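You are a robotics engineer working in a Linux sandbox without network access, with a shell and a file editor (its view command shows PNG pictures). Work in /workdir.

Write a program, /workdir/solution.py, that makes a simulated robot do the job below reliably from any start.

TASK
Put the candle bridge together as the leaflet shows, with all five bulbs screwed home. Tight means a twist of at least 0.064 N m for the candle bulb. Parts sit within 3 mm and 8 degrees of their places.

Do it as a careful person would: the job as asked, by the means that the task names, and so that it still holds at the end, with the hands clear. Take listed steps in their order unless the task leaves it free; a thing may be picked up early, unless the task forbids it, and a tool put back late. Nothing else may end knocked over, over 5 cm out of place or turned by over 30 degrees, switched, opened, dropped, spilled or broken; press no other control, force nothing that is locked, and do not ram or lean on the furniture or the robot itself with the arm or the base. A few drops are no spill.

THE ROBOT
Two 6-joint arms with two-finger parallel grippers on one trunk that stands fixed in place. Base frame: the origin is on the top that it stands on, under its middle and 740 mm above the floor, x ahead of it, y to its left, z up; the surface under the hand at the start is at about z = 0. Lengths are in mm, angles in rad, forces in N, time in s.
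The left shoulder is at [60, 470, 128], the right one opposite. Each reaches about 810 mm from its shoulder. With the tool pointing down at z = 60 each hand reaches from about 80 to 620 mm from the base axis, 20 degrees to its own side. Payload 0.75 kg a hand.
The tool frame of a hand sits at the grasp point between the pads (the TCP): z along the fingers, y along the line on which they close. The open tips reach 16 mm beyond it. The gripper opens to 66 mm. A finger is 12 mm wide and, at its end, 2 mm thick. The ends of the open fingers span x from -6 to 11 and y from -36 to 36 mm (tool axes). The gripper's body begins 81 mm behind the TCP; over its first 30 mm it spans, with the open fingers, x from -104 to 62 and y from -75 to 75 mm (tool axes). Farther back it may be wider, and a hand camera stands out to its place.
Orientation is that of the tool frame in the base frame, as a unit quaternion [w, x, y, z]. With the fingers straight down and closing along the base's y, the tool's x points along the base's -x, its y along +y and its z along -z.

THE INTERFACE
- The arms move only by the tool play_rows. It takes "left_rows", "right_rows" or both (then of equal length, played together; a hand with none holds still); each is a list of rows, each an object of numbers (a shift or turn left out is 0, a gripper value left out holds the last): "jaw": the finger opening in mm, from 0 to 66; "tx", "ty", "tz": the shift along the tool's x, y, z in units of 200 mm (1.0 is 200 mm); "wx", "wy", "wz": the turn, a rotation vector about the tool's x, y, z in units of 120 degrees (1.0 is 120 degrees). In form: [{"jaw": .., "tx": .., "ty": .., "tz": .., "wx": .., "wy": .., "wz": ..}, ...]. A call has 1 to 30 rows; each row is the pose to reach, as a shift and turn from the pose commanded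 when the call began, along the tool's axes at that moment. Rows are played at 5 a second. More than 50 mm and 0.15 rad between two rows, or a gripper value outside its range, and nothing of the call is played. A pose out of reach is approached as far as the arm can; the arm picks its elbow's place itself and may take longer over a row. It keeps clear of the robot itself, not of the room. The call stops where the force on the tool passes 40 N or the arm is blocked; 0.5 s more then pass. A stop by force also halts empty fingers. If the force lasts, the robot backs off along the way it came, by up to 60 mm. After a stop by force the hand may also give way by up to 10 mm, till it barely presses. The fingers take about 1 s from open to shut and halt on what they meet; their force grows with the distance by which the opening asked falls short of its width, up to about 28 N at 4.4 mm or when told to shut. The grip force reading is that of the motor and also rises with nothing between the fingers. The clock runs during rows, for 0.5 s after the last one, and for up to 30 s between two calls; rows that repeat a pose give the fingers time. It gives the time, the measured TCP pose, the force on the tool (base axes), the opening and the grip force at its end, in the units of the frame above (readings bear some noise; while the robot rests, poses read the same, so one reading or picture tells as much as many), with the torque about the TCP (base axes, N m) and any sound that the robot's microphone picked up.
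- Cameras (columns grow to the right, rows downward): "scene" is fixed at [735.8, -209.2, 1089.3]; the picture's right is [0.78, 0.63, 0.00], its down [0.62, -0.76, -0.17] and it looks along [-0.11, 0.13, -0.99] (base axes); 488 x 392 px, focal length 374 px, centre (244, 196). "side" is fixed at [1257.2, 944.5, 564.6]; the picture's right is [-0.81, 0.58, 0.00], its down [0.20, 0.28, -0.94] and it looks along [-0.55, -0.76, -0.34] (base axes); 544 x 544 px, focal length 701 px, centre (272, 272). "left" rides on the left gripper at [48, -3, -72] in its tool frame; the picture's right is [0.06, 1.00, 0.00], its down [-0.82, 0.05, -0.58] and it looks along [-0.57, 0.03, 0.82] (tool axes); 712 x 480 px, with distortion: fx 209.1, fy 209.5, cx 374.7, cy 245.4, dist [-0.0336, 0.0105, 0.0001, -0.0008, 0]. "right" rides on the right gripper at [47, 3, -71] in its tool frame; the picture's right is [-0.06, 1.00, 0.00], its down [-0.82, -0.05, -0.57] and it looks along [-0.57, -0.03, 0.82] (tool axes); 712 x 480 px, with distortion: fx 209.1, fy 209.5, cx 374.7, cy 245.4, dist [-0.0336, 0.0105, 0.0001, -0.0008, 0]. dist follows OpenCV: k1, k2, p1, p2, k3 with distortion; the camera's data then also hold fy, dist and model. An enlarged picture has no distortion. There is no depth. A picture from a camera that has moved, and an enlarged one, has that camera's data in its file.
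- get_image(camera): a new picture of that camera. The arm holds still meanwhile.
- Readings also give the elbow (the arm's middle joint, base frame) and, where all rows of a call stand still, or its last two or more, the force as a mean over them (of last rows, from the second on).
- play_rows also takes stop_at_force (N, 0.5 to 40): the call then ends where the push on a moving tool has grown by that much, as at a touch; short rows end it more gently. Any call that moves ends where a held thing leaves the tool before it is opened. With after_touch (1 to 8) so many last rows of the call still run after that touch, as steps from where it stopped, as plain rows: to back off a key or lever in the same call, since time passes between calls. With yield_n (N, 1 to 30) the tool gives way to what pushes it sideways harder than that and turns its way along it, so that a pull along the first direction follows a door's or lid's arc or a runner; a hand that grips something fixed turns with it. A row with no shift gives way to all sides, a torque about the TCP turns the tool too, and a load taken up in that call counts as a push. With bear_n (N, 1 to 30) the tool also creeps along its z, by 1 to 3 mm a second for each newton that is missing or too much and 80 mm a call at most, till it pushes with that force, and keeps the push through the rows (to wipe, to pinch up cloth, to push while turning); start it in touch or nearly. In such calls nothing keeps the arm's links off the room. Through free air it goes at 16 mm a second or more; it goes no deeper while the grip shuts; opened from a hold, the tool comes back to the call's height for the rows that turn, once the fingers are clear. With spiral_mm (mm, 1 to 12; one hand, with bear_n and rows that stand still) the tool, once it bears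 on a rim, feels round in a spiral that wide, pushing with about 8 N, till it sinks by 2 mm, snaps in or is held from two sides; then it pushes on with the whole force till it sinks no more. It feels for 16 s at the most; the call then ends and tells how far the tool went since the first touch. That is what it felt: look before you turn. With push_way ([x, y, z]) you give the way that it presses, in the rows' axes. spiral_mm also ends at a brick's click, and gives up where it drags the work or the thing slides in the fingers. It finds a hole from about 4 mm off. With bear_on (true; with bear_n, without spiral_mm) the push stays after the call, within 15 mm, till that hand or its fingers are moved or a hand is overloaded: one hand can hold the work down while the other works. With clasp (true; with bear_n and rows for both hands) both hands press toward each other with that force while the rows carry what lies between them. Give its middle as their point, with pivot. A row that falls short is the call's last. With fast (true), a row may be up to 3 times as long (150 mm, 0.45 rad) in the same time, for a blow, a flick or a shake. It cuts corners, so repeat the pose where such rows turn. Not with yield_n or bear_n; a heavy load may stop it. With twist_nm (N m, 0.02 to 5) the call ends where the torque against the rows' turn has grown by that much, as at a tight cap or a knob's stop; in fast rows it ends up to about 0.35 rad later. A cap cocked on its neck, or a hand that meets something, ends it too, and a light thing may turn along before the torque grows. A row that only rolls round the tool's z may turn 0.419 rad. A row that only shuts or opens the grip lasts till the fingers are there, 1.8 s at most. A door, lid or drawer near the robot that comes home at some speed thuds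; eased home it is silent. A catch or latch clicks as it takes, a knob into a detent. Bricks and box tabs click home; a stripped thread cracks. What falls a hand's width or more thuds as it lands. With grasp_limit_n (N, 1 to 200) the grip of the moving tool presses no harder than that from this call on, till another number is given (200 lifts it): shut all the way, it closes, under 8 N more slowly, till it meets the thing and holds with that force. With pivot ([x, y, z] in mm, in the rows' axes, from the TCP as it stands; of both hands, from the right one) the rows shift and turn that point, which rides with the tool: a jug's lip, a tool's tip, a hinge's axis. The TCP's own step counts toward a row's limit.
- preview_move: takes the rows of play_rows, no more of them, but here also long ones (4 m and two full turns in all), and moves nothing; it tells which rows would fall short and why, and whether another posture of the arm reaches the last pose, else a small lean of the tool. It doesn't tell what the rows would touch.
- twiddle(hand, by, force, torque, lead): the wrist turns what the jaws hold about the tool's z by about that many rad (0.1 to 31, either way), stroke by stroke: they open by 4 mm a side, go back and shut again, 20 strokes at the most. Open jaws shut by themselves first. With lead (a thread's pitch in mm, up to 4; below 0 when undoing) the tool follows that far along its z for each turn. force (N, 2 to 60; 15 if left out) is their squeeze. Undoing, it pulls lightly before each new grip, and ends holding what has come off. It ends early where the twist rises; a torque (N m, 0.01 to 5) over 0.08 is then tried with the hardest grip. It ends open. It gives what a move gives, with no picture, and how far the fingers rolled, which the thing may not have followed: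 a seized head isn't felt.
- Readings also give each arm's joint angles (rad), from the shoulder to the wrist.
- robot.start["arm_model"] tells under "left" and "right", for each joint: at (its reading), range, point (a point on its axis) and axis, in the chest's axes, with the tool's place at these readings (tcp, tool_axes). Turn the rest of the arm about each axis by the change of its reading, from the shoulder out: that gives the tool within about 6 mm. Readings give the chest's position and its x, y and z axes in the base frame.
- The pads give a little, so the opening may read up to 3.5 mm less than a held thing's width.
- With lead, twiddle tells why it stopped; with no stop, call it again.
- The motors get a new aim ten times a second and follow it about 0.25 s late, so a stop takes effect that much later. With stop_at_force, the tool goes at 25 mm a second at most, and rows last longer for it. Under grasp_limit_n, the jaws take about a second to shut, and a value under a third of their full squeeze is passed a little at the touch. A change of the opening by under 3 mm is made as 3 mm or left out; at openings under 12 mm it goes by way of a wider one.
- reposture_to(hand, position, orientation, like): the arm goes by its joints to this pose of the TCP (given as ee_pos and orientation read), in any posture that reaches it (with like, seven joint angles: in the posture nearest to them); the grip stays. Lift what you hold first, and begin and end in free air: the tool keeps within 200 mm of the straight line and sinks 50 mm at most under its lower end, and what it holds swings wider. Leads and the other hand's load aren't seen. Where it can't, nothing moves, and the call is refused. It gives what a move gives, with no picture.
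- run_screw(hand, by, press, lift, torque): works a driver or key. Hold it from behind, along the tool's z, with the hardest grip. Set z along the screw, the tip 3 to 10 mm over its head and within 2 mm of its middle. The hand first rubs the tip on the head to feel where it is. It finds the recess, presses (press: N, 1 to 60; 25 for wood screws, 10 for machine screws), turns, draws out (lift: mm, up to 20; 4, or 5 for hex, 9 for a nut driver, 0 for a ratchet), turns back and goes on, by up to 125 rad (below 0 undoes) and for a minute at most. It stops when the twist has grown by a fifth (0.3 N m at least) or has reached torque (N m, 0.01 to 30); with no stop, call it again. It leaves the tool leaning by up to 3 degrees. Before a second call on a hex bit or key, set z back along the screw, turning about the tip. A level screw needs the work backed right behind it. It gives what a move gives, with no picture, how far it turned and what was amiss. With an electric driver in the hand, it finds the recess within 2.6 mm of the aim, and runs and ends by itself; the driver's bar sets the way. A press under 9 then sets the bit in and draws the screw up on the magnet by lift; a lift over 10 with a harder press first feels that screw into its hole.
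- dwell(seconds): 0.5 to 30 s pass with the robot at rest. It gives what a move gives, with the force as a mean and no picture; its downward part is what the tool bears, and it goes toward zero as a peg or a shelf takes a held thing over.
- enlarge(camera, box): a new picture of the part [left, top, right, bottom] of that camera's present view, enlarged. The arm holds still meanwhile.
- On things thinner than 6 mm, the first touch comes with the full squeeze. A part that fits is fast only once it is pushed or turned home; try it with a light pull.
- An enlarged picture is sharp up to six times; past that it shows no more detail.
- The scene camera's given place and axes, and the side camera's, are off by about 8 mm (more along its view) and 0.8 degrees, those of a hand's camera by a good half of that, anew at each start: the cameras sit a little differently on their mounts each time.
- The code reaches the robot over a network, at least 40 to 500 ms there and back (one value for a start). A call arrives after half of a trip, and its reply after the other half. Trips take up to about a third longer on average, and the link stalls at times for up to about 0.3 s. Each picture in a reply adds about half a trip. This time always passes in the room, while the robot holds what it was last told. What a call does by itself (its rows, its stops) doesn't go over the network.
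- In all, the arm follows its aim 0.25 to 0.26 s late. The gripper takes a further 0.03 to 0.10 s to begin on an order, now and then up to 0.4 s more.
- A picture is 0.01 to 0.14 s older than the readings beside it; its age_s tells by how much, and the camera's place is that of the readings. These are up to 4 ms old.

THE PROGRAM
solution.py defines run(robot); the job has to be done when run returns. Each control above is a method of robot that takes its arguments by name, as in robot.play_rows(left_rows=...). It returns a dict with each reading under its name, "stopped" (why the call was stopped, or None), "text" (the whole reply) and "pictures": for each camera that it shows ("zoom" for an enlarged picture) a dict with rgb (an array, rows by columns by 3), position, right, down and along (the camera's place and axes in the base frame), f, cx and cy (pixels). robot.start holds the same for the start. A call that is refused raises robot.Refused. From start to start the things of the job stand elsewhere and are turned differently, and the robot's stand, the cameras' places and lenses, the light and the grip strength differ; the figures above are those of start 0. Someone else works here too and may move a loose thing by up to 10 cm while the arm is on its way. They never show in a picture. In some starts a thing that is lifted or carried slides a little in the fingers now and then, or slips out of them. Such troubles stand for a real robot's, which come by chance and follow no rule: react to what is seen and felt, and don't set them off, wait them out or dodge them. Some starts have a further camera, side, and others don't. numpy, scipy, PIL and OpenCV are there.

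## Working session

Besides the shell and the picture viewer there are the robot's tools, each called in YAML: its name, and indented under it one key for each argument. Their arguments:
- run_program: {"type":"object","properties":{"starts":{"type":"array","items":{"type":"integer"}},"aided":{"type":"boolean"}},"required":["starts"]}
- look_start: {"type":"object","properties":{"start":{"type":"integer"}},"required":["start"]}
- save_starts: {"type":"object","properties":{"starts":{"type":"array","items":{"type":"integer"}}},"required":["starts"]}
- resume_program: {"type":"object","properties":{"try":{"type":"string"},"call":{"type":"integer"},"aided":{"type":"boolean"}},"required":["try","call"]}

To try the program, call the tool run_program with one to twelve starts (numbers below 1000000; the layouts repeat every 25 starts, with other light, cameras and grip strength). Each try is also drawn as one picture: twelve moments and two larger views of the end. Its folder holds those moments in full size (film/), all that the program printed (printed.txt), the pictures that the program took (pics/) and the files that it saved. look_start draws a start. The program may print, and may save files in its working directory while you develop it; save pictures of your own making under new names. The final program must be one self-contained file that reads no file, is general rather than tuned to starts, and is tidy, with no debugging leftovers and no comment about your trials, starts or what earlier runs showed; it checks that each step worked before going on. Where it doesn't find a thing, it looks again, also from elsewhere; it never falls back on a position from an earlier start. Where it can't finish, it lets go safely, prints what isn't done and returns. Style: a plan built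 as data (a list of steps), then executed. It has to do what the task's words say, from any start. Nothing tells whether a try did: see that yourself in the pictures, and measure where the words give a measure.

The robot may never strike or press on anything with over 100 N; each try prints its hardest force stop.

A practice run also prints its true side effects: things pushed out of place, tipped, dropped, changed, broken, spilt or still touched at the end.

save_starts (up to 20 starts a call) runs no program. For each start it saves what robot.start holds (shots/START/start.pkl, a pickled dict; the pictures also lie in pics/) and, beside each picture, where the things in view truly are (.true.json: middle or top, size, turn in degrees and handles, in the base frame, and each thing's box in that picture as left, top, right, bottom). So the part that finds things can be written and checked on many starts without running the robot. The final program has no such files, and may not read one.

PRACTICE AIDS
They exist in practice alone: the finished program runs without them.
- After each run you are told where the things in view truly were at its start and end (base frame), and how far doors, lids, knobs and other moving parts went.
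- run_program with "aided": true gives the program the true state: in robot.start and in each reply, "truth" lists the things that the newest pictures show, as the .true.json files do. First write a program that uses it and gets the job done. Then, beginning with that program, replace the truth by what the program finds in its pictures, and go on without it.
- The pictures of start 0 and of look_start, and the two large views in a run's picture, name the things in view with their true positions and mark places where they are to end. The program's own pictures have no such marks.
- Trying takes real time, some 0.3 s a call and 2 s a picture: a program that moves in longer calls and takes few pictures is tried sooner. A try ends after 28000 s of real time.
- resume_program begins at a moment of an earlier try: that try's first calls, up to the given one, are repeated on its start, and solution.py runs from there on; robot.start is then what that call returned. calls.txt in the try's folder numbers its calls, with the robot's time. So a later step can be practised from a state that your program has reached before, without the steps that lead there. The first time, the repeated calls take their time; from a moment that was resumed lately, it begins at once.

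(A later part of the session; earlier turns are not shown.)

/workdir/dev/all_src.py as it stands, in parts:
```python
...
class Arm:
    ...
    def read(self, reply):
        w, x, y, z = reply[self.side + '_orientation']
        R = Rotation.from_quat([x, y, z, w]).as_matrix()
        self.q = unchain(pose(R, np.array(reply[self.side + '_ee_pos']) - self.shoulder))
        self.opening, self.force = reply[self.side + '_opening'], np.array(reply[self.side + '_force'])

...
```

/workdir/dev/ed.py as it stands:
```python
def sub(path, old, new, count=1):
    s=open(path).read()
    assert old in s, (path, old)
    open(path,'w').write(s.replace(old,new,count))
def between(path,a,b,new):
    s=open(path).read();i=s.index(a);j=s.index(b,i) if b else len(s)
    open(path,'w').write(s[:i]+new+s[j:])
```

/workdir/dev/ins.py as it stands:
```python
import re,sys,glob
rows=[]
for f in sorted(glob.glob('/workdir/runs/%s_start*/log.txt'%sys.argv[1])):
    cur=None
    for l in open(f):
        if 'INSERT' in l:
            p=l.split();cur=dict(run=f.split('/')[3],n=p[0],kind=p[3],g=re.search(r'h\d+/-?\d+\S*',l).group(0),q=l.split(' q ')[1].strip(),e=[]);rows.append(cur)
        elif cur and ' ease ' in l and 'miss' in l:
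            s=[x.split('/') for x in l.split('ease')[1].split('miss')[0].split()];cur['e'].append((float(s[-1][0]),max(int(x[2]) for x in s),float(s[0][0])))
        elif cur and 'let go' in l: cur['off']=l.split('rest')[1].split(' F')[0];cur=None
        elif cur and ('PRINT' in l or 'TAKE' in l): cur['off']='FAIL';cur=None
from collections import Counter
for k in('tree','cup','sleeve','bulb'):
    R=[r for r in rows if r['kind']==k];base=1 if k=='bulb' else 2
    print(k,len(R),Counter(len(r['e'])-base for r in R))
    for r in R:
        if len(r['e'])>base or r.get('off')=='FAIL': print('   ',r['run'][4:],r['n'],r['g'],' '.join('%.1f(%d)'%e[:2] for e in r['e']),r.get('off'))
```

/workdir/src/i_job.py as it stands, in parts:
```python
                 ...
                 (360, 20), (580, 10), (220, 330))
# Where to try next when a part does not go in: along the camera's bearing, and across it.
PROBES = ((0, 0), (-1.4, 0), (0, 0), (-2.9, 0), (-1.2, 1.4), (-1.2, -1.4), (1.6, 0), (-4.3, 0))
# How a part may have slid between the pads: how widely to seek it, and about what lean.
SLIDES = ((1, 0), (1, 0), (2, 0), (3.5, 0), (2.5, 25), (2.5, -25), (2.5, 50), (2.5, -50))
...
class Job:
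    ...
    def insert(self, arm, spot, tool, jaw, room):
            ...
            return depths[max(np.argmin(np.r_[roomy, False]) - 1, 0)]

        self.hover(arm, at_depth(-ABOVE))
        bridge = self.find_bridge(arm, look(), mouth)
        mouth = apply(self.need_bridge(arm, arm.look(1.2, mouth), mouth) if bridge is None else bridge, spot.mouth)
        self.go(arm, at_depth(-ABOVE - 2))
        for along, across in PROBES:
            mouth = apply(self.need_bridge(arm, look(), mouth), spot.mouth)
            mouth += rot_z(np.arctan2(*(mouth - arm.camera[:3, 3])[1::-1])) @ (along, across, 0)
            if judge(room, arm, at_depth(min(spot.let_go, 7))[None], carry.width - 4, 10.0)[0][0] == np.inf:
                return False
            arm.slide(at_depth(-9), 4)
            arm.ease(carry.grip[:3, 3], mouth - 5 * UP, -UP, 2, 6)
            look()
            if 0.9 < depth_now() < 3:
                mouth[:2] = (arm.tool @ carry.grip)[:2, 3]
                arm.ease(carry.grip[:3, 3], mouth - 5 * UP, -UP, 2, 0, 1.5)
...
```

run_program:
  starts: [206,210,200,204,207,208,209,211,224,201,202,205]

```text
start 206: the program ran to its end; ended at 422 s after 304 calls; force stops 0; side effects: none; picture: runs/035_start206/film.png
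truly, at the start (base frame, mm): candle bridge middle [460.0, 0.0, 79.0], turned 90.0 degrees; drip cup middle [688.0, -309.0, 12.0], turned 176.0 degrees; candle sleeve middle [591.0, -462.0, 10.0], turned 174.0 degrees; drip cup middle [578.0, -263.0, 18.0], turned 73.0 degrees; candle sleeve middle [579.0, -375.0, 42.0], turned 90.0 degrees; drip cup middle [515.0, -300.0, 18.0], turned 90.0 degrees; candle sleeve middle [488.0, -376.0, 42.0], turned -68.0 degrees; drip cup middle [451.0, -300.0, 18.0], turned 90.0 degrees; candle sleeve middle [493.0, -229.0, 27.0], turned 118.0 degrees; drip cup middle [340.0, -318.0, 12.0], turned 28.0 degrees; candle sleeve middle [302.0, -257.0, 30.0], turned 175.0 degrees; wooden tree middle [596.0, 217.0, 24.0], turned -118.0 degrees; wooden tree middle [547.0, 290.0, 32.0], turned 90.0 degrees; wooden tree middle [483.0, 290.0, 32.0], turned 90.0 degrees; wooden tree middle [427.0, 245.0, 24.0], turned -84.0 degrees; candle bulb middle [645.0, 408.0, 28.0], turned 3.0 degrees
truly, at the end (base frame, mm): candle bridge middle [460.0, 0.0, 79.0], turned 90.0 degrees; drip cup middle [688.0, -309.0, 12.0], turned 176.0 degrees; candle sleeve middle [591.0, -462.0, 10.0], turned 174.0 degrees; drip cup middle [578.0, -263.0, 18.0], turned 73.0 degrees; candle sleeve middle [579.0, -375.0, 42.0], turned 90.0 degrees; drip cup middle [515.0, -300.0, 18.0], turned 90.0 degrees; candle sleeve middle [488.0, -376.0, 42.0], turned -68.0 degrees; drip cup middle [451.0, -300.0, 18.0], turned 90.0 degrees; candle sleeve middle [493.0, -229.0, 27.0], turned 117.0 degrees; drip cup middle [340.0, -318.0, 12.0], turned 27.0 degrees; candle sleeve middle [302.0, -257.0, 30.0], turned 175.0 degrees; wooden tree middle [491.0, -42.0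, 33.0], turned -89.0 degrees; wooden tree middle [491.0, 42.0, 33.0], turned -80.0 degrees; wooden tree middle [491.0, -125.0, 33.0], turned 99.0 degrees; wooden tree middle [492.0, 124.0, 33.0], turned -147.0 degrees; candle bulb middle [645.0, 408.0, 28.0], turned 3.0 degrees
304 END cpu41 seated [4, 0, 0, 0] checked 4 tight 0

start 210: the program ran to its end; ended at 487 s after 306 calls; force stops 0; side effects: none; picture: runs/035_start210/film.png
truly, at the start (base frame, mm): candle bridge middle [410.0, -50.0, 79.0], turned 90.0 degrees; drip cup middle [607.0, -375.0, 18.0], turned 60.0 degrees; candle sleeve middle [614.0, -440.0, 42.0], turned 50.0 degrees; drip cup middle [529.0, -350.0, 18.0], turned 90.0 degrees; candle sleeve middle [529.0, -425.0, 42.0], turned 90.0 degrees; drip cup middle [470.0, -323.0, 18.0], turned -45.0 degrees; candle sleeve middle [462.0, -398.0, 42.0], turned 169.0 degrees; drip cup middle [409.0, -374.0, 18.0], turned -67.0 degrees; candle sleeve middle [385.0, -279.0, 28.0], turned 154.0 degrees; drip cup middle [347.0, -370.0, 18.0], turned -104.0 degrees; candle sleeve middle [257.0, -380.0, 10.0], turned -99.0 degrees; wooden tree middle [552.0, 273.0, 32.0], turned 93.0 degrees; wooden tree middle [488.0, 270.0, 32.0], turned 93.0 degrees; wooden tree middle [497.0, 159.0, 24.0], turned -79.0 degrees; wooden tree middle [360.0, 263.0, 32.0], turned 93.0 degrees; candle bulb middle [613.0, 231.0, 28.0], turned 3.0 degrees
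truly, at the end (base frame, mm): candle bridge middle [410.0, -50.0, 79.0], turned 90.0 degrees; drip cup middle [607.0, -375.0, 18.0], turned 60.0 degrees; candle sleeve middle [614.0, -440.0, 42.0], turned 50.0 degrees; drip cup middle [529.0, -350.0, 18.0], turned 90.0 degrees; candle sleeve middle [529.0, -425.0, 42.0], turned 90.0 degrees; drip cup middle [470.0, -323.0, 18.0], turned -45.0 degrees; candle sleeve middle [462.0, -398.0, 42.0], turned 169.0 degrees; drip cup middle [409.0, -374.0, 18.0], turned -67.0 degrees; candle sleeve middle [385.0, -279.0, 28.0], turned 154.0 degrees; drip cup middle [347.0, -370.0, 18.0], turned -104.0 degrees; candle sleeve middle [257.0, -380.0, 10.0], turned -99.0 degrees; wooden tree middle [440.0, -176.0, 33.0], turned 137.0 degrees; wooden tree middle [441.0, -9.0, 33.0], turned -102.0 degrees; wooden tree middle [441.0, -92.0, 33.0], turned -6.0 degrees; wooden tree middle [442.0, 74.0, 33.0], turned 129.0 degrees; candle bulb middle [613.0, 231.0, 28.0], turned 3.0 degrees
306 END cpu39 seated [4, 0, 0, 0] checked 4 tight 0

start 200: the program ran to its end; ended at 528 s after 369 calls; force stops 0; side effects: none; picture: runs/035_start200/film.png
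truly, at the start (base frame, mm): candle bridge middle [460.0, 0.0, 79.0], turned 90.0 degrees; drip cup middle [662.0, -250.0, 15.0], turned 31.0 degrees; candle sleeve middle [343.0, -444.0, 10.0], turned 150.0 degrees; drip cup middle [584.0, -248.0, 14.0], turned 147.0 degrees; candle sleeve middle [579.0, -375.0, 42.0], turned 90.0 degrees; drip cup middle [515.0, -300.0, 18.0], turned 90.0 degrees; candle sleeve middle [480.0, -230.0, 28.0], turned -3.0 degrees; drip cup middle [423.0, -284.0, 18.0], turned -152.0 degrees; candle sleeve middle [423.0, -350.0, 42.0], turned 176.0 degrees; drip cup middle [309.0, -228.0, 6.0], turned -8.0 degrees; candle sleeve middle [314.0, -366.0, 30.0], turned 178.0 degrees; wooden tree middle [582.0, 207.0, 24.0], turned 65.0 degrees; wooden tree middle [561.0, 294.0, 32.0], turned 88.0 degrees; wooden tree middle [532.0, 209.0, 9.0], turned -2.0 degrees; wooden tree middle [601.0, 244.0, 24.0], turned -101.0 degrees; candle bulb middle [642.0, 209.0, 9.0], turned 1.0 degrees
truly, at the end (base frame, mm): candle bridge middle [460.0, 0.0, 79.0], turned 90.0 degrees; drip cup middle [662.0, -250.0, 15.0], turned 31.0 degrees; candle sleeve middle [343.0, -444.0, 10.0], turned 150.0 degrees; drip cup middle [584.0, -248.0, 14.0], turned 147.0 degrees; candle sleeve middle [579.0, -375.0, 42.0], turned 90.0 degrees; drip cup middle [515.0, -300.0, 18.0], turned 90.0 degrees; candle sleeve middle [480.0, -230.0, 28.0], turned -3.0 degrees; drip cup middle [423.0, -284.0, 18.0], turned -152.0 degrees; candle sleeve middle [423.0, -350.0, 42.0], turned 176.0 degrees; drip cup middle [309.0, -228.0, 6.0], turned -8.0 degrees; candle sleeve middle [314.0, -366.0, 30.0], turned 178.0 degrees; wooden tree middle [491.0, 42.0, 33.0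], turned -54.0 degrees; wooden tree middle [491.0, -42.0, 33.0], turned 122.0 degrees; wooden tree middle [491.0, 125.0, 33.0], turned 62.0 degrees; wooden tree middle [491.0, -125.0, 33.0], turned 12.0 degrees; candle bulb middle [642.0, 209.0, 9.0], turned 1.0 degrees
369 END cpu46 seated [4, 0, 0, 0] checked 4 tight 0

start 204: the program ran to its end; ended at 494 s after 374 calls; force stops 0; side effects: none; picture: runs/035_start204/film.png
truly, at the start (base frame, mm): candle bridge middle [432.0, -86.0, 79.0], turned 90.0 degrees; drip cup middle [690.0, -463.0, 12.0], turned -83.0 degrees; candle sleeve middle [636.0, -411.0, 42.0], turned -91.0 degrees; drip cup middle [579.0, -400.0, 18.0], turned 90.0 degrees; candle sleeve middle [574.0, -332.0, 30.0], turned -177.0 degrees; drip cup middle [523.0, -359.0, 18.0], turned 160.0 degrees; candle sleeve middle [539.0, -493.0, 42.0], turned 174.0 degrees; drip cup middle [451.0, -400.0, 18.0], turned 90.0 degrees; candle sleeve middle [453.0, -327.0, 23.0], turned 158.0 degrees; drip cup middle [313.0, -396.0, 6.0], turned -120.0 degrees; candle sleeve middle [365.0, -324.0, 10.0], turned 5.0 degrees; wooden tree middle [605.0, 203.0, 32.0], turned 88.0 degrees; wooden tree middle [565.0, 111.0, 24.0], turned -93.0 degrees; wooden tree middle [541.0, 144.0, 24.0], turned -6.0 degrees; wooden tree middle [413.0, 208.0, 32.0], turned 88.0 degrees; candle bulb middle [628.0, 111.0, 9.0], turned -5.0 degrees
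truly, at the end (base frame, mm): candle bridge middle [432.0, -86.0, 79.0], turned 90.0 degrees; drip cup middle [690.0, -463.0, 12.0], turned -83.0 degrees; candle sleeve middle [636.0, -411.0, 42.0], turned -91.0 degrees; drip cup middle [579.0, -400.0, 18.0], turned 90.0 degrees; candle sleeve middle [574.0, -332.0, 30.0], turned -177.0 degrees; drip cup middle [523.0, -359.0, 18.0], turned 160.0 degrees; candle sleeve middle [539.0, -493.0, 42.0], turned 174.0 degrees; drip cup middle [451.0, -400.0, 18.0], turned 90.0 degrees; candle sleeve middle [454.0, -327.0, 22.0], turned 162.0 degrees; drip cup middle [313.0, -396.0, 6.0], turned -120.0 degrees; candle sleeve middle [365.0, -324.0, 10.0], turned 5.0 degrees; wooden tree middle [463.0, -211.0, 33.0], turned 27.0 degrees; wooden tree middle [463.0, -128.0, 33.0], turned -21.0 degrees; wooden tree middle [463.0, -45.0, 33.0], turned -22.0 degrees; wooden tree middle [463.0, 38.0, 33.0], turned 44.0 degrees; candle bulb middle [628.0, 111.0, 9.0], turned -5.0 degrees
374 END cpu47 seated [4, 0, 0, 0] checked 4 tight 0

start 207: the program ran to its end; ended at 718 s after 436 calls; force stops 0; side effects: none; picture: runs/035_start207/film.png
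truly, at the start (base frame, mm): candle bridge middle [457.0, -106.0, 79.0], turned 92.0 degrees; drip cup middle [673.0, -417.0, 18.0], turned 8.0 degrees; candle sleeve middle [635.0, -500.0, 42.0], turned -73.0 degrees; drip cup middle [575.0, -359.0, 18.0], turned -158.0 degrees; candle sleeve middle [579.0, -475.0, 42.0], turned 90.0 degrees; drip cup middle [515.0, -400.0, 18.0], turned 90.0 degrees; candle sleeve middle [405.0, -490.0, 42.0], turned 55.0 degrees; drip cup middle [461.0, -383.0, 18.0], turned 179.0 degrees; candle sleeve middle [443.0, -448.0, 42.0], turned 39.0 degrees; drip cup middle [316.0, -376.0, 6.0], turned -68.0 degrees; candle sleeve middle [335.0, -470.0, 30.0], turned -78.0 degrees; wooden tree middle [599.0, 124.0, 24.0], turned 113.0 degrees; wooden tree middle [547.0, 209.0, 32.0], turned 89.0 degrees; wooden tree middle [546.0, 106.0, 24.0], turned 139.0 degrees; wooden tree middle [419.0, 211.0, 32.0], turned 89.0 degrees; candle bulb middle [682.0, 164.0, 28.0], turned -132.0 degrees
truly, at the end (base frame, mm): candle bridge middle [458.0, -106.0, 79.0], turned 92.0 degrees; drip cup middle [673.0, -417.0, 18.0], turned 8.0 degrees; candle sleeve middle [635.0, -500.0, 42.0], turned -73.0 degrees; drip cup middle [575.0, -359.0, 18.0], turned -158.0 degrees; candle sleeve middle [579.0, -475.0, 42.0], turned 90.0 degrees; drip cup middle [515.0, -400.0, 18.0], turned 90.0 degrees; candle sleeve middle [405.0, -490.0, 42.0], turned 55.0 degrees; drip cup middle [461.0, -383.0, 18.0], turned 179.0 degrees; candle sleeve middle [443.0, -448.0, 42.0], turned 39.0 degrees; drip cup middle [316.0, -376.0, 6.0], turned -68.0 degrees; candle sleeve middle [335.0, -470.0, 30.0], turned -78.0 degrees; wooden tree middle [487.0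, -63.0, 33.0], turned 162.0 degrees; wooden tree middle [493.0, -230.0, 33.0], turned 15.0 degrees; wooden tree middle [490.0, -147.0, 33.0], turned -161.0 degrees; wooden tree middle [485.0, 20.0, 33.0], turned -92.0 degrees; candle bulb middle [682.0, 164.0, 28.0], turned -132.0 degrees
436 END cpu52 seated [4, 0, 0, 0] checked 4 tight 0

start 208: the program ran to its end; ended at 468 s after 310 calls; force stops 0; side effects: none; picture: runs/035_start208/film.png
truly, at the start (base frame, mm): candle bridge middle [460.0, 0.0, 79.0], turned 90.0 degrees; drip cup middle [659.0, -261.0, 18.0], turned 159.0 degrees; candle sleeve middle [724.0, -399.0, 10.0], turned 84.0 degrees; drip cup middle [593.0, -320.0, 18.0], turned -163.0 degrees; candle sleeve middle [579.0, -375.0, 42.0], turned 90.0 degrees; drip cup middle [515.0, -300.0, 18.0], turned 90.0 degrees; candle sleeve middle [401.0, -301.0, 42.0], turned -85.0 degrees; drip cup middle [451.0, -300.0, 18.0], turned 90.0 degrees; candle sleeve middle [508.0, -233.0, 29.0], turned -147.0 degrees; drip cup middle [346.0, -297.0, 13.0], turned -23.0 degrees; candle sleeve middle [302.0, -349.0, 30.0], turned 89.0 degrees; wooden tree middle [598.0, 214.0, 24.0], turned 64.0 degrees; wooden tree middle [547.0, 305.0, 32.0], turned 90.0 degrees; wooden tree middle [483.0, 305.0, 32.0], turned 90.0 degrees; wooden tree middle [553.0, 241.0, 24.0], turned 119.0 degrees; candle bulb middle [653.0, 258.0, 28.0], turned 87.0 degrees
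truly, at the end (base frame, mm): candle bridge middle [460.0, 0.0, 79.0], turned 90.0 degrees; drip cup middle [659.0, -261.0, 18.0], turned 159.0 degrees; candle sleeve middle [724.0, -399.0, 10.0], turned 84.0 degrees; drip cup middle [593.0, -320.0, 18.0], turned -163.0 degrees; candle sleeve middle [579.0, -375.0, 42.0], turned 90.0 degrees; drip cup middle [515.0, -300.0, 18.0], turned 90.0 degrees; candle sleeve middle [401.0, -301.0, 42.0], turned -85.0 degrees; drip cup middle [451.0, -300.0, 18.0], turned 90.0 degrees; candle sleeve middle [508.0, -233.0, 29.0], turned -147.0 degrees; drip cup middle [346.0, -297.0, 13.0], turned -22.0 degrees; candle sleeve middle [302.0, -349.0, 30.0], turned 89.0 degrees; wooden tree middle [491.0, -42.0, 33.0], turned 85.0 degrees; wooden tree middle [491.0, -125.0, 33.0], turned 158.0 degrees; wooden tree middle [492.0, 124.0, 33.0], turned 114.0 degrees; wooden tree middle [491.0, 42.0, 33.0], turned 91.0 degrees; candle bulb middle [653.0, 258.0, 28.0], turned 87.0 degrees
310 END cpu38 seated [4, 0, 0, 0] checked 4 tight 0

start 209: the program ran to its end; ended at 468 s after 330 calls; force stops 0; side effects: none; picture: runs/035_start209/film.png
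truly, at the start (base frame, mm): candle bridge middle [451.0, -8.0, 79.0], turned 89.0 degrees; drip cup middle [676.0, -318.0, 18.0], turned -31.0 degrees; candle sleeve middle [475.0, -458.0, 10.0], turned -180.0 degrees; drip cup middle [586.0, -266.0, 18.0], turned 112.0 degrees; candle sleeve middle [587.0, -352.0, 42.0], turned 159.0 degrees; drip cup middle [503.0, -271.0, 18.0], turned 14.0 degrees; candle sleeve middle [545.0, -372.0, 42.0], turned -139.0 degrees; drip cup middle [429.0, -326.0, 18.0], turned 112.0 degrees; candle sleeve middle [491.0, -378.0, 42.0], turned -105.0 degrees; drip cup middle [323.0, -278.0, 6.0], turned 165.0 degrees; candle sleeve middle [326.0, -370.0, 30.0], turned -13.0 degrees; wooden tree middle [611.0, 290.0, 32.0], turned 90.0 degrees; wooden tree middle [610.0, 232.0, 24.0], turned 9.0 degrees; wooden tree middle [547.0, 209.0, 24.0], turned 123.0 degrees; wooden tree middle [474.0, 232.0, 13.0], turned -161.0 degrees; candle bulb middle [643.0, 360.0, 38.0], turned 90.0 degrees
truly, at the end (base frame, mm): candle bridge middle [451.0, -8.0, 79.0], turned 89.0 degrees; drip cup middle [676.0, -318.0, 18.0], turned -31.0 degrees; candle sleeve middle [475.0, -458.0, 10.0], turned -180.0 degrees; drip cup middle [586.0, -266.0, 18.0], turned 112.0 degrees; candle sleeve middle [587.0, -352.0, 42.0], turned 159.0 degrees; drip cup middle [503.0, -271.0, 18.0], turned 14.0 degrees; candle sleeve middle [545.0, -372.0, 42.0], turned -139.0 degrees; drip cup middle [429.0, -326.0, 18.0], turned 112.0 degrees; candle sleeve middle [491.0, -378.0, 42.0], turned -105.0 degrees; drip cup middle [323.0, -278.0, 6.0], turned 165.0 degrees; candle sleeve middle [326.0, -370.0, 30.0], turned -13.0 degrees; wooden tree middle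 [480.0, -134.0, 33.0], turned 124.0 degrees; wooden tree middle [483.0, 33.0, 33.0], turned -129.0 degrees; wooden tree middle [481.0, -51.0, 33.0], turned 164.0 degrees; wooden tree middle [484.0, 116.0, 33.0], turned -159.0 degrees; candle bulb middle [642.0, 360.0, 38.0], turned 90.0 degrees
330 END cpu46 seated [4, 0, 0, 0] checked 4 tight 0

start 211: the program ran to its end; ended at 483 s after 343 calls; force stops 0; side effects: none; picture: runs/035_start211/film.png
truly, at the start (base frame, mm): candle bridge middle [388.0, -62.0, 79.0], turned 88.0 degrees; drip cup middle [629.0, -341.0, 15.0], turned 124.0 degrees; candle sleeve middle [610.0, -454.0, 42.0], turned -60.0 degrees; drip cup middle [529.0, -350.0, 18.0], turned 90.0 degrees; candle sleeve middle [529.0, -425.0, 42.0], turned 90.0 degrees; drip cup middle [465.0, -350.0, 18.0], turned 90.0 degrees; candle sleeve middle [486.0, -416.0, 42.0], turned 130.0 degrees; drip cup middle [395.0, -384.0, 18.0], turned 107.0 degrees; candle sleeve middle [448.0, -411.0, 42.0], turned 95.0 degrees; drip cup middle [267.0, -316.0, 6.0], turned -87.0 degrees; candle sleeve middle [333.0, -323.0, 42.0], turned 65.0 degrees; wooden tree middle [418.0, 181.0, 9.0], turned 1.0 degrees; wooden tree middle [519.0, 166.0, 24.0], turned 8.0 degrees; wooden tree middle [480.0, 170.0, 24.0], turned -152.0 degrees; wooden tree middle [369.0, 240.0, 32.0], turned 90.0 degrees; candle bulb middle [355.0, 381.0, 9.0], turned 8.0 degrees
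truly, at the end (base frame, mm): candle bridge middle [388.0, -61.0, 79.0], turned 88.0 degrees; drip cup middle [629.0, -341.0, 15.0], turned 124.0 degrees; candle sleeve middle [610.0, -454.0, 42.0], turned -60.0 degrees; drip cup middle [529.0, -350.0, 18.0], turned 90.0 degrees; candle sleeve middle [529.0, -425.0, 42.0], turned 90.0 degrees; drip cup middle [465.0, -350.0, 18.0], turned 90.0 degrees; candle sleeve middle [486.0, -416.0, 42.0], turned 130.0 degrees; drip cup middle [395.0, -384.0, 18.0], turned 107.0 degrees; candle sleeve middle [448.0, -411.0, 42.0], turned 95.0 degrees; drip cup middle [267.0, -316.0, 6.0], turned -87.0 degrees; candle sleeve middle [333.0, -323.0, 42.0], turned 65.0 degrees; wooden tree middle [423.0, 62.0, 33.0], turned -47.0 degrees; wooden tree middle [418.0, -104.0, 33.0], turned 78.0 degrees; wooden tree middle [421.0, -21.0, 33.0], turned -142.0 degrees; wooden tree middle [416.0, -187.0, 33.0], turned 133.0 degrees; candle bulb middle [355.0, 381.0, 9.0], turned 8.0 degrees
343 END cpu43 seated [4, 0, 0, 0] checked 4 tight 0

start 224: the program ran to its end; ended at 553 s after 397 calls; force stops 0; side effects: none; picture: runs/035_start224/film.png
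truly, at the start (base frame, mm): candle bridge middle [430.0, -4.0, 79.0], turned 87.0 degrees; drip cup middle [630.0, -322.0, 15.0], turned 150.0 degrees; candle sleeve middle [613.0, -244.0, 30.0], turned -77.0 degrees; drip cup middle [532.0, -319.0, 18.0], turned -129.0 degrees; candle sleeve middle [529.0, -375.0, 42.0], turned 90.0 degrees; drip cup middle [474.0, -305.0, 18.0], turned 177.0 degrees; candle sleeve middle [465.0, -375.0, 42.0], turned 90.0 degrees; drip cup middle [412.0, -284.0, 18.0], turned -20.0 degrees; candle sleeve middle [401.0, -375.0, 42.0], turned 90.0 degrees; drip cup middle [262.0, -251.0, 6.0], turned 55.0 degrees; candle sleeve middle [288.0, -341.0, 30.0], turned -91.0 degrees; wooden tree middle [561.0, 290.0, 32.0], turned 90.0 degrees; wooden tree middle [506.0, 191.0, 9.0], turned -155.0 degrees; wooden tree middle [378.0, 212.0, 9.0], turned 150.0 degrees; wooden tree middle [369.0, 290.0, 32.0], turned 90.0 degrees; candle bulb middle [490.0, 409.0, 28.0], turned 139.0 degrees
truly, at the end (base frame, mm): candle bridge middle [430.0, -4.0, 79.0], turned 87.0 degrees; drip cup middle [630.0, -322.0, 15.0], turned 150.0 degrees; candle sleeve middle [613.0, -244.0, 30.0], turned -77.0 degrees; drip cup middle [532.0, -319.0, 18.0], turned -129.0 degrees; candle sleeve middle [529.0, -375.0, 42.0], turned 90.0 degrees; drip cup middle [474.0, -305.0, 18.0], turned 177.0 degrees; candle sleeve middle [465.0, -375.0, 42.0], turned 90.0 degrees; drip cup middle [412.0, -284.0, 18.0], turned -20.0 degrees; candle sleeve middle [401.0, -375.0, 42.0], turned 90.0 degrees; drip cup middle [262.0, -251.0, 6.0], turned 55.0 degrees; candle sleeve middle [288.0, -341.0, 30.0], turned -91.0 degrees; wooden tree middle [458.0, -49.0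, 33.0], turned 125.0 degrees; wooden tree middle [468.0, 119.0, 33.0], turned 103.0 degrees; wooden tree middle [453.0, -131.0, 33.0], turned -51.0 degrees; wooden tree middle [463.0, 35.0, 33.0], turned 74.0 degrees; candle bulb middle [490.0, 409.0, 28.0], turned 139.0 degrees
397 END cpu47 seated [4, 0, 0, 0] checked 4 tight 0

start 201: the program ran to its end; ended at 448 s after 308 calls; force stops 0; side effects: none; picture: runs/035_start201/film.png
truly, at the start (base frame, mm): candle bridge middle [460.0, -14.0, 79.0], turned 87.0 degrees; drip cup middle [630.0, -425.0, 13.0], turned 22.0 degrees; candle sleeve middle [392.0, -465.0, 10.0], turned 2.0 degrees; drip cup middle [577.0, -319.0, 18.0], turned 169.0 degrees; candle sleeve middle [579.0, -375.0, 42.0], turned 90.0 degrees; drip cup middle [515.0, -300.0, 18.0], turned 90.0 degrees; candle sleeve middle [492.0, -393.0, 42.0], turned -121.0 degrees; drip cup middle [455.0, -277.0, 18.0], turned 110.0 degrees; candle sleeve middle [451.0, -375.0, 42.0], turned 90.0 degrees; drip cup middle [318.0, -244.0, 6.0], turned 104.0 degrees; candle sleeve middle [369.0, -354.0, 42.0], turned -163.0 degrees; wooden tree middle [583.0, 209.0, 24.0], turned 26.0 degrees; wooden tree middle [518.0, 246.0, 24.0], turned 65.0 degrees; wooden tree middle [483.0, 290.0, 32.0], turned 90.0 degrees; wooden tree middle [419.0, 290.0, 32.0], turned 90.0 degrees; candle bulb middle [591.0, 406.0, 28.0], turned -166.0 degrees
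truly, at the end (base frame, mm): candle bridge middle [459.0, -14.0, 79.0], turned 87.0 degrees; drip cup middle [630.0, -425.0, 13.0], turned 22.0 degrees; candle sleeve middle [392.0, -465.0, 10.0], turned 2.0 degrees; drip cup middle [577.0, -319.0, 18.0], turned 169.0 degrees; candle sleeve middle [579.0, -375.0, 42.0], turned 90.0 degrees; drip cup middle [515.0, -300.0, 18.0], turned 90.0 degrees; candle sleeve middle [492.0, -393.0, 42.0], turned -121.0 degrees; drip cup middle [455.0, -277.0, 18.0], turned 110.0 degrees; candle sleeve middle [451.0, -375.0, 42.0], turned 90.0 degrees; drip cup middle [318.0, -244.0, 6.0], turned 104.0 degrees; candle sleeve middle [369.0, -354.0, 42.0], turned -163.0 degrees; wooden tree middle [493.0, 26.0, 33.0], turned 2.0 degrees; wooden tree middle [497.0, 109.0, 33.0], turned -135.0 degrees; wooden tree middle [489.0, -58.0, 33.0], turned 119.0 degrees; wooden tree middle [484.0, -140.0, 33.0], turned 132.0 degrees; candle bulb middle [591.0, 406.0, 28.0], turned -166.0 degrees
308 END cpu41 seated [4, 0, 0, 0] checked 4 tight 0

start 202: the program ran to its end; ended at 496 s after 355 calls; force stops 0; side effects: none; picture: runs/035_start202/film.png
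truly, at the start (base frame, mm): candle bridge middle [464.0, -81.0, 79.0], turned 91.0 degrees; drip cup middle [663.0, -350.0, 15.0], turned 67.0 degrees; candle sleeve middle [433.0, -504.0, 42.0], turned -160.0 degrees; drip cup middle [567.0, -415.0, 18.0], turned 111.0 degrees; candle sleeve middle [579.0, -475.0, 42.0], turned 90.0 degrees; drip cup middle [523.0, -357.0, 18.0], turned 85.0 degrees; candle sleeve middle [539.0, -493.0, 42.0], turned -126.0 degrees; drip cup middle [451.0, -400.0, 18.0], turned 90.0 degrees; candle sleeve middle [421.0, -455.0, 42.0], turned -113.0 degrees; drip cup middle [343.0, -333.0, 6.0], turned -168.0 degrees; candle sleeve middle [331.0, -465.0, 30.0], turned -100.0 degrees; wooden tree middle [611.0, 190.0, 32.0], turned 90.0 degrees; wooden tree middle [601.0, 115.0, 24.0], turned -70.0 degrees; wooden tree middle [483.0, 190.0, 32.0], turned 90.0 degrees; wooden tree middle [419.0, 190.0, 32.0], turned 90.0 degrees; candle bulb middle [482.0, 334.0, 9.0], turned 161.0 degrees
truly, at the end (base frame, mm): candle bridge middle [464.0, -81.0, 79.0], turned 91.0 degrees; drip cup middle [663.0, -350.0, 15.0], turned 67.0 degrees; candle sleeve middle [433.0, -504.0, 42.0], turned -160.0 degrees; drip cup middle [567.0, -415.0, 18.0], turned 111.0 degrees; candle sleeve middle [579.0, -475.0, 42.0], turned 90.0 degrees; drip cup middle [523.0, -357.0, 18.0], turned 85.0 degrees; candle sleeve middle [539.0, -493.0, 42.0], turned -126.0 degrees; drip cup middle [451.0, -400.0, 18.0], turned 90.0 degrees; candle sleeve middle [421.0, -455.0, 42.0], turned -113.0 degrees; drip cup middle [343.0, -333.0, 6.0], turned -168.0 degrees; candle sleeve middle [331.0, -465.0, 30.0], turned -100.0 degrees; wooden tree middle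 [495.0, -39.0, 33.0], turned 129.0 degrees; wooden tree middle [495.0, -123.0, 33.0], turned -27.0 degrees; wooden tree middle [497.0, -206.0, 33.0], turned 138.0 degrees; wooden tree middle [494.0, 44.0, 33.0], turned 59.0 degrees; candle bulb middle [482.0, 334.0, 9.0], turned 161.0 degrees
355 END cpu45 seated [4, 0, 0, 0] checked 4 tight 0

start 205: the program ran to its end; ended at 525 s after 341 calls; force stops 0; side effects: none; picture: runs/035_start205/film.png
truly, at the start (base frame, mm): candle bridge middle [451.0, 3.0, 79.0], turned 88.0 degrees; drip cup middle [603.0, -487.0, 6.0], turned -101.0 degrees; candle sleeve middle [493.0, -457.0, 10.0], turned 1.0 degrees; drip cup middle [579.0, -300.0, 18.0], turned 90.0 degrees; candle sleeve middle [577.0, -238.0, 30.0], turned 108.0 degrees; drip cup middle [515.0, -300.0, 18.0], turned 90.0 degrees; candle sleeve middle [431.0, -321.0, 42.0], turned -152.0 degrees; drip cup middle [459.0, -258.0, 18.0], turned -65.0 degrees; candle sleeve middle [530.0, -347.0, 42.0], turned -12.0 degrees; drip cup middle [307.0, -246.0, 6.0], turned -142.0 degrees; candle sleeve middle [369.0, -373.0, 42.0], turned -155.0 degrees; wooden tree middle [611.0, 290.0, 32.0], turned 90.0 degrees; wooden tree middle [501.0, 235.0, 17.0], turned -68.0 degrees; wooden tree middle [539.0, 240.0, 24.0], turned -160.0 degrees; wooden tree middle [419.0, 290.0, 32.0], turned 90.0 degrees; candle bulb middle [561.0, 406.0, 28.0], turned 123.0 degrees
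truly, at the end (base frame, mm): candle bridge middle [451.0, 3.0, 79.0], turned 88.0 degrees; drip cup middle [603.0, -487.0, 6.0], turned -101.0 degrees; candle sleeve middle [493.0, -457.0, 10.0], turned 1.0 degrees; drip cup middle [579.0, -300.0, 18.0], turned 90.0 degrees; candle sleeve middle [577.0, -238.0, 30.0], turned 108.0 degrees; drip cup middle [515.0, -300.0, 18.0], turned 90.0 degrees; candle sleeve middle [431.0, -321.0, 42.0], turned -152.0 degrees; drip cup middle [459.0, -258.0, 18.0], turned -65.0 degrees; candle sleeve middle [530.0, -347.0, 42.0], turned -12.0 degrees; drip cup middle [307.0, -246.0, 6.0], turned -142.0 degrees; candle sleeve middle [369.0, -373.0, 42.0], turned -155.0 degrees; wooden tree middle [479.0, -123.0, 33.0], turned 127.0 degrees; wooden tree middle [485.0, 127.0, 33.0], turned -76.0 degrees; wooden tree middle [481.0, -40.0, 33.0], turned -62.0 degrees; wooden tree middle [483.0, 44.0, 33.0], turned 112.0 degrees; candle bulb middle [561.0, 406.0, 28.0], turned 123.0 degrees
341 END cpu48 seated [4, 0, 0, 0] checked 4 tight 0
```

```bash
cd /workdir/dev; python3 ins.py 035; grep -h "INSERT" ../runs/035_*/log.txt | grep -o "bridge\[ *-\?[0-9]*\|h[0-9]*/-\?[0-9]*" | paste - - | sed 's/ //g' | awk '{split($2,a,"/"); print $1, int((a[2]+5)/11)*11}' | sort | uniq -c
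```

```text
tree 77 Counter({0: 54, 1: 19, 2: 3, 3: 1})
    start200 105 h19/45 1.2(2) 0.4(1) -2.1(4)  [ 1.9 -2.1 -0.5]
    start200 219 h18/45 4.2(6) 0.0(1) 0.4(3)  [ 0.9 -2.4  2.5]
    start200 315 h20/36 4.5(7) -0.4(2) -1.0(2)  [ 1.   0.3 -0.3]
    start201 102 h21/45 4.1(7) -0.9(5) 0.3(3)  [ 1.5 -1.7 -0.1]
    start202 102 h21/45 1.9(2) -1.6(2) -0.1(2)  [ 0.1 -0.7  0.1]
    start202 298 h23/34 5.2(8) -0.7(5) 1.4(9)  [0.1 1.3 0.4]
    start204 139 h21/45 5.5(6) 3.1(6) 4.8(6) -0.7(4) -0.1(4)  [-0.7  0.6  3.6]
    start205 99 h20/45 4.6(6) 2.8(5) 1.1(8) -1.1(4)  [ 0.4 -0.5 -0.1]
    start205 157 h25/44 6.1(6) 0.1(2) 0.1(2)  [0.6 1.1 3. ]
    start207 144 h18/35 5.1(5) -0.4(2) 0.5(3)  [-0.6  0.6 -0.2]
    start207 241 h22/34 3.1(6) 3.7(6) -1.4(3) -0.1(2)  [-1.   1.2 -0.7]
    start207 384 h26/46 4.6(6) -1.2(3) 1.4(5)  [0.8 2.5 0.8]
    start208 140 h22/46 4.8(6) -2.6(3) 0.3(4)  [ 0.4  1.  -0.2]
    start209 99 h18/45 2.4(2) -0.8(1) -1.6(2)  [ 1.2 -1.3  0.8]
    start209 179 h25/24 3.0(5) -0.9(3) 1.1(5)  [-2.7  0.7 -0.1]
    start209 227 h21/44 5.2(8) -1.1(2) 0.0(4)  [ 1.9 -1.2 -0. ]
    start210 136 h25/45 3.8(6) 1.1(2) 1.1(8)  [-0.6  2.1  0.3]
    start211 102 h20/24 5.6(11) -0.0(7) 2.1(9)  [ 3.3 -1.7  1.5]
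    start211 237 h17/24 5.2(11) -0.7(3) -0.6(2)  [ 1.8 -1.9  2.4]
    start211 288 h18/65 3.4(5) -0.1(3) -0.5(2)  [2.4 1.5 1.1]
    start224 99 h21/45 3.7(7) -0.7(2) -0.3(3)  [ 1.5 -1.8 -0.9]
    start224 151 h25/44 4.8(7) -0.4(2) -1.2(4)  [2.2 1.6 0.9]
    start224 262 h20/24 5.2(7) 0.5(2) 0.1(1) 0.7(6)  [ 2.  -2.3  1.1]
cup 0 Counter()
sleeve 0 Counter()
bulb 0 Counter()
      1 bridge[-20 -55
      1 bridge[-20 -77
      6 bridge[-20 11
     11 bridge[-20 22
     10 bridge[-20 33
      1 bridge[31 -33
      5 bridge[31 0
      6 bridge[31 22
      6 bridge[31 33
     29 bridge[31 44
      1 bridge[31 66
```

```bash
cd /workdir/src; python3 - <<'E'
exec(open('../dev/ed.py').read())
f='i_job.py'
between(f,"# Where to try next when a part does not go in","# How a part may have slid","""# Where to try next when a part does not go in: along the camera's bearing, and across it. A tree looks a little
# nearer than it is, so it is aimed short.
PROBES = ((0, 0), (-1.2, 0), (0.8, 0), (-2.6, 0), (-0.6, 1.4), (-0.6, -1.4), (2.0, 0), (-4.0, 0))
AIM_SHORT = {'tree': 0.8, 'cup': 0.0, 'sleeve': 0.0, 'bulb': 0.0}
""")
sub(f,"@ (along, across, 0)","@ (along - AIM_SHORT[kind], across, 0)")
E
cd ../dev; python3 lint.py; grep -n "AIM_SHORT" ../src/*.py | awk '{print length}'; python3 build.py xlog.py; rm -rf ../src_v7; cp -r ../src ../src_v7; df -h /workdir | tail -1
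```

```text
unused arg hides eye
unused arg outline eye
84
134
2624 lines
/dev/vda        252G  8.3G   73G  11% /
```

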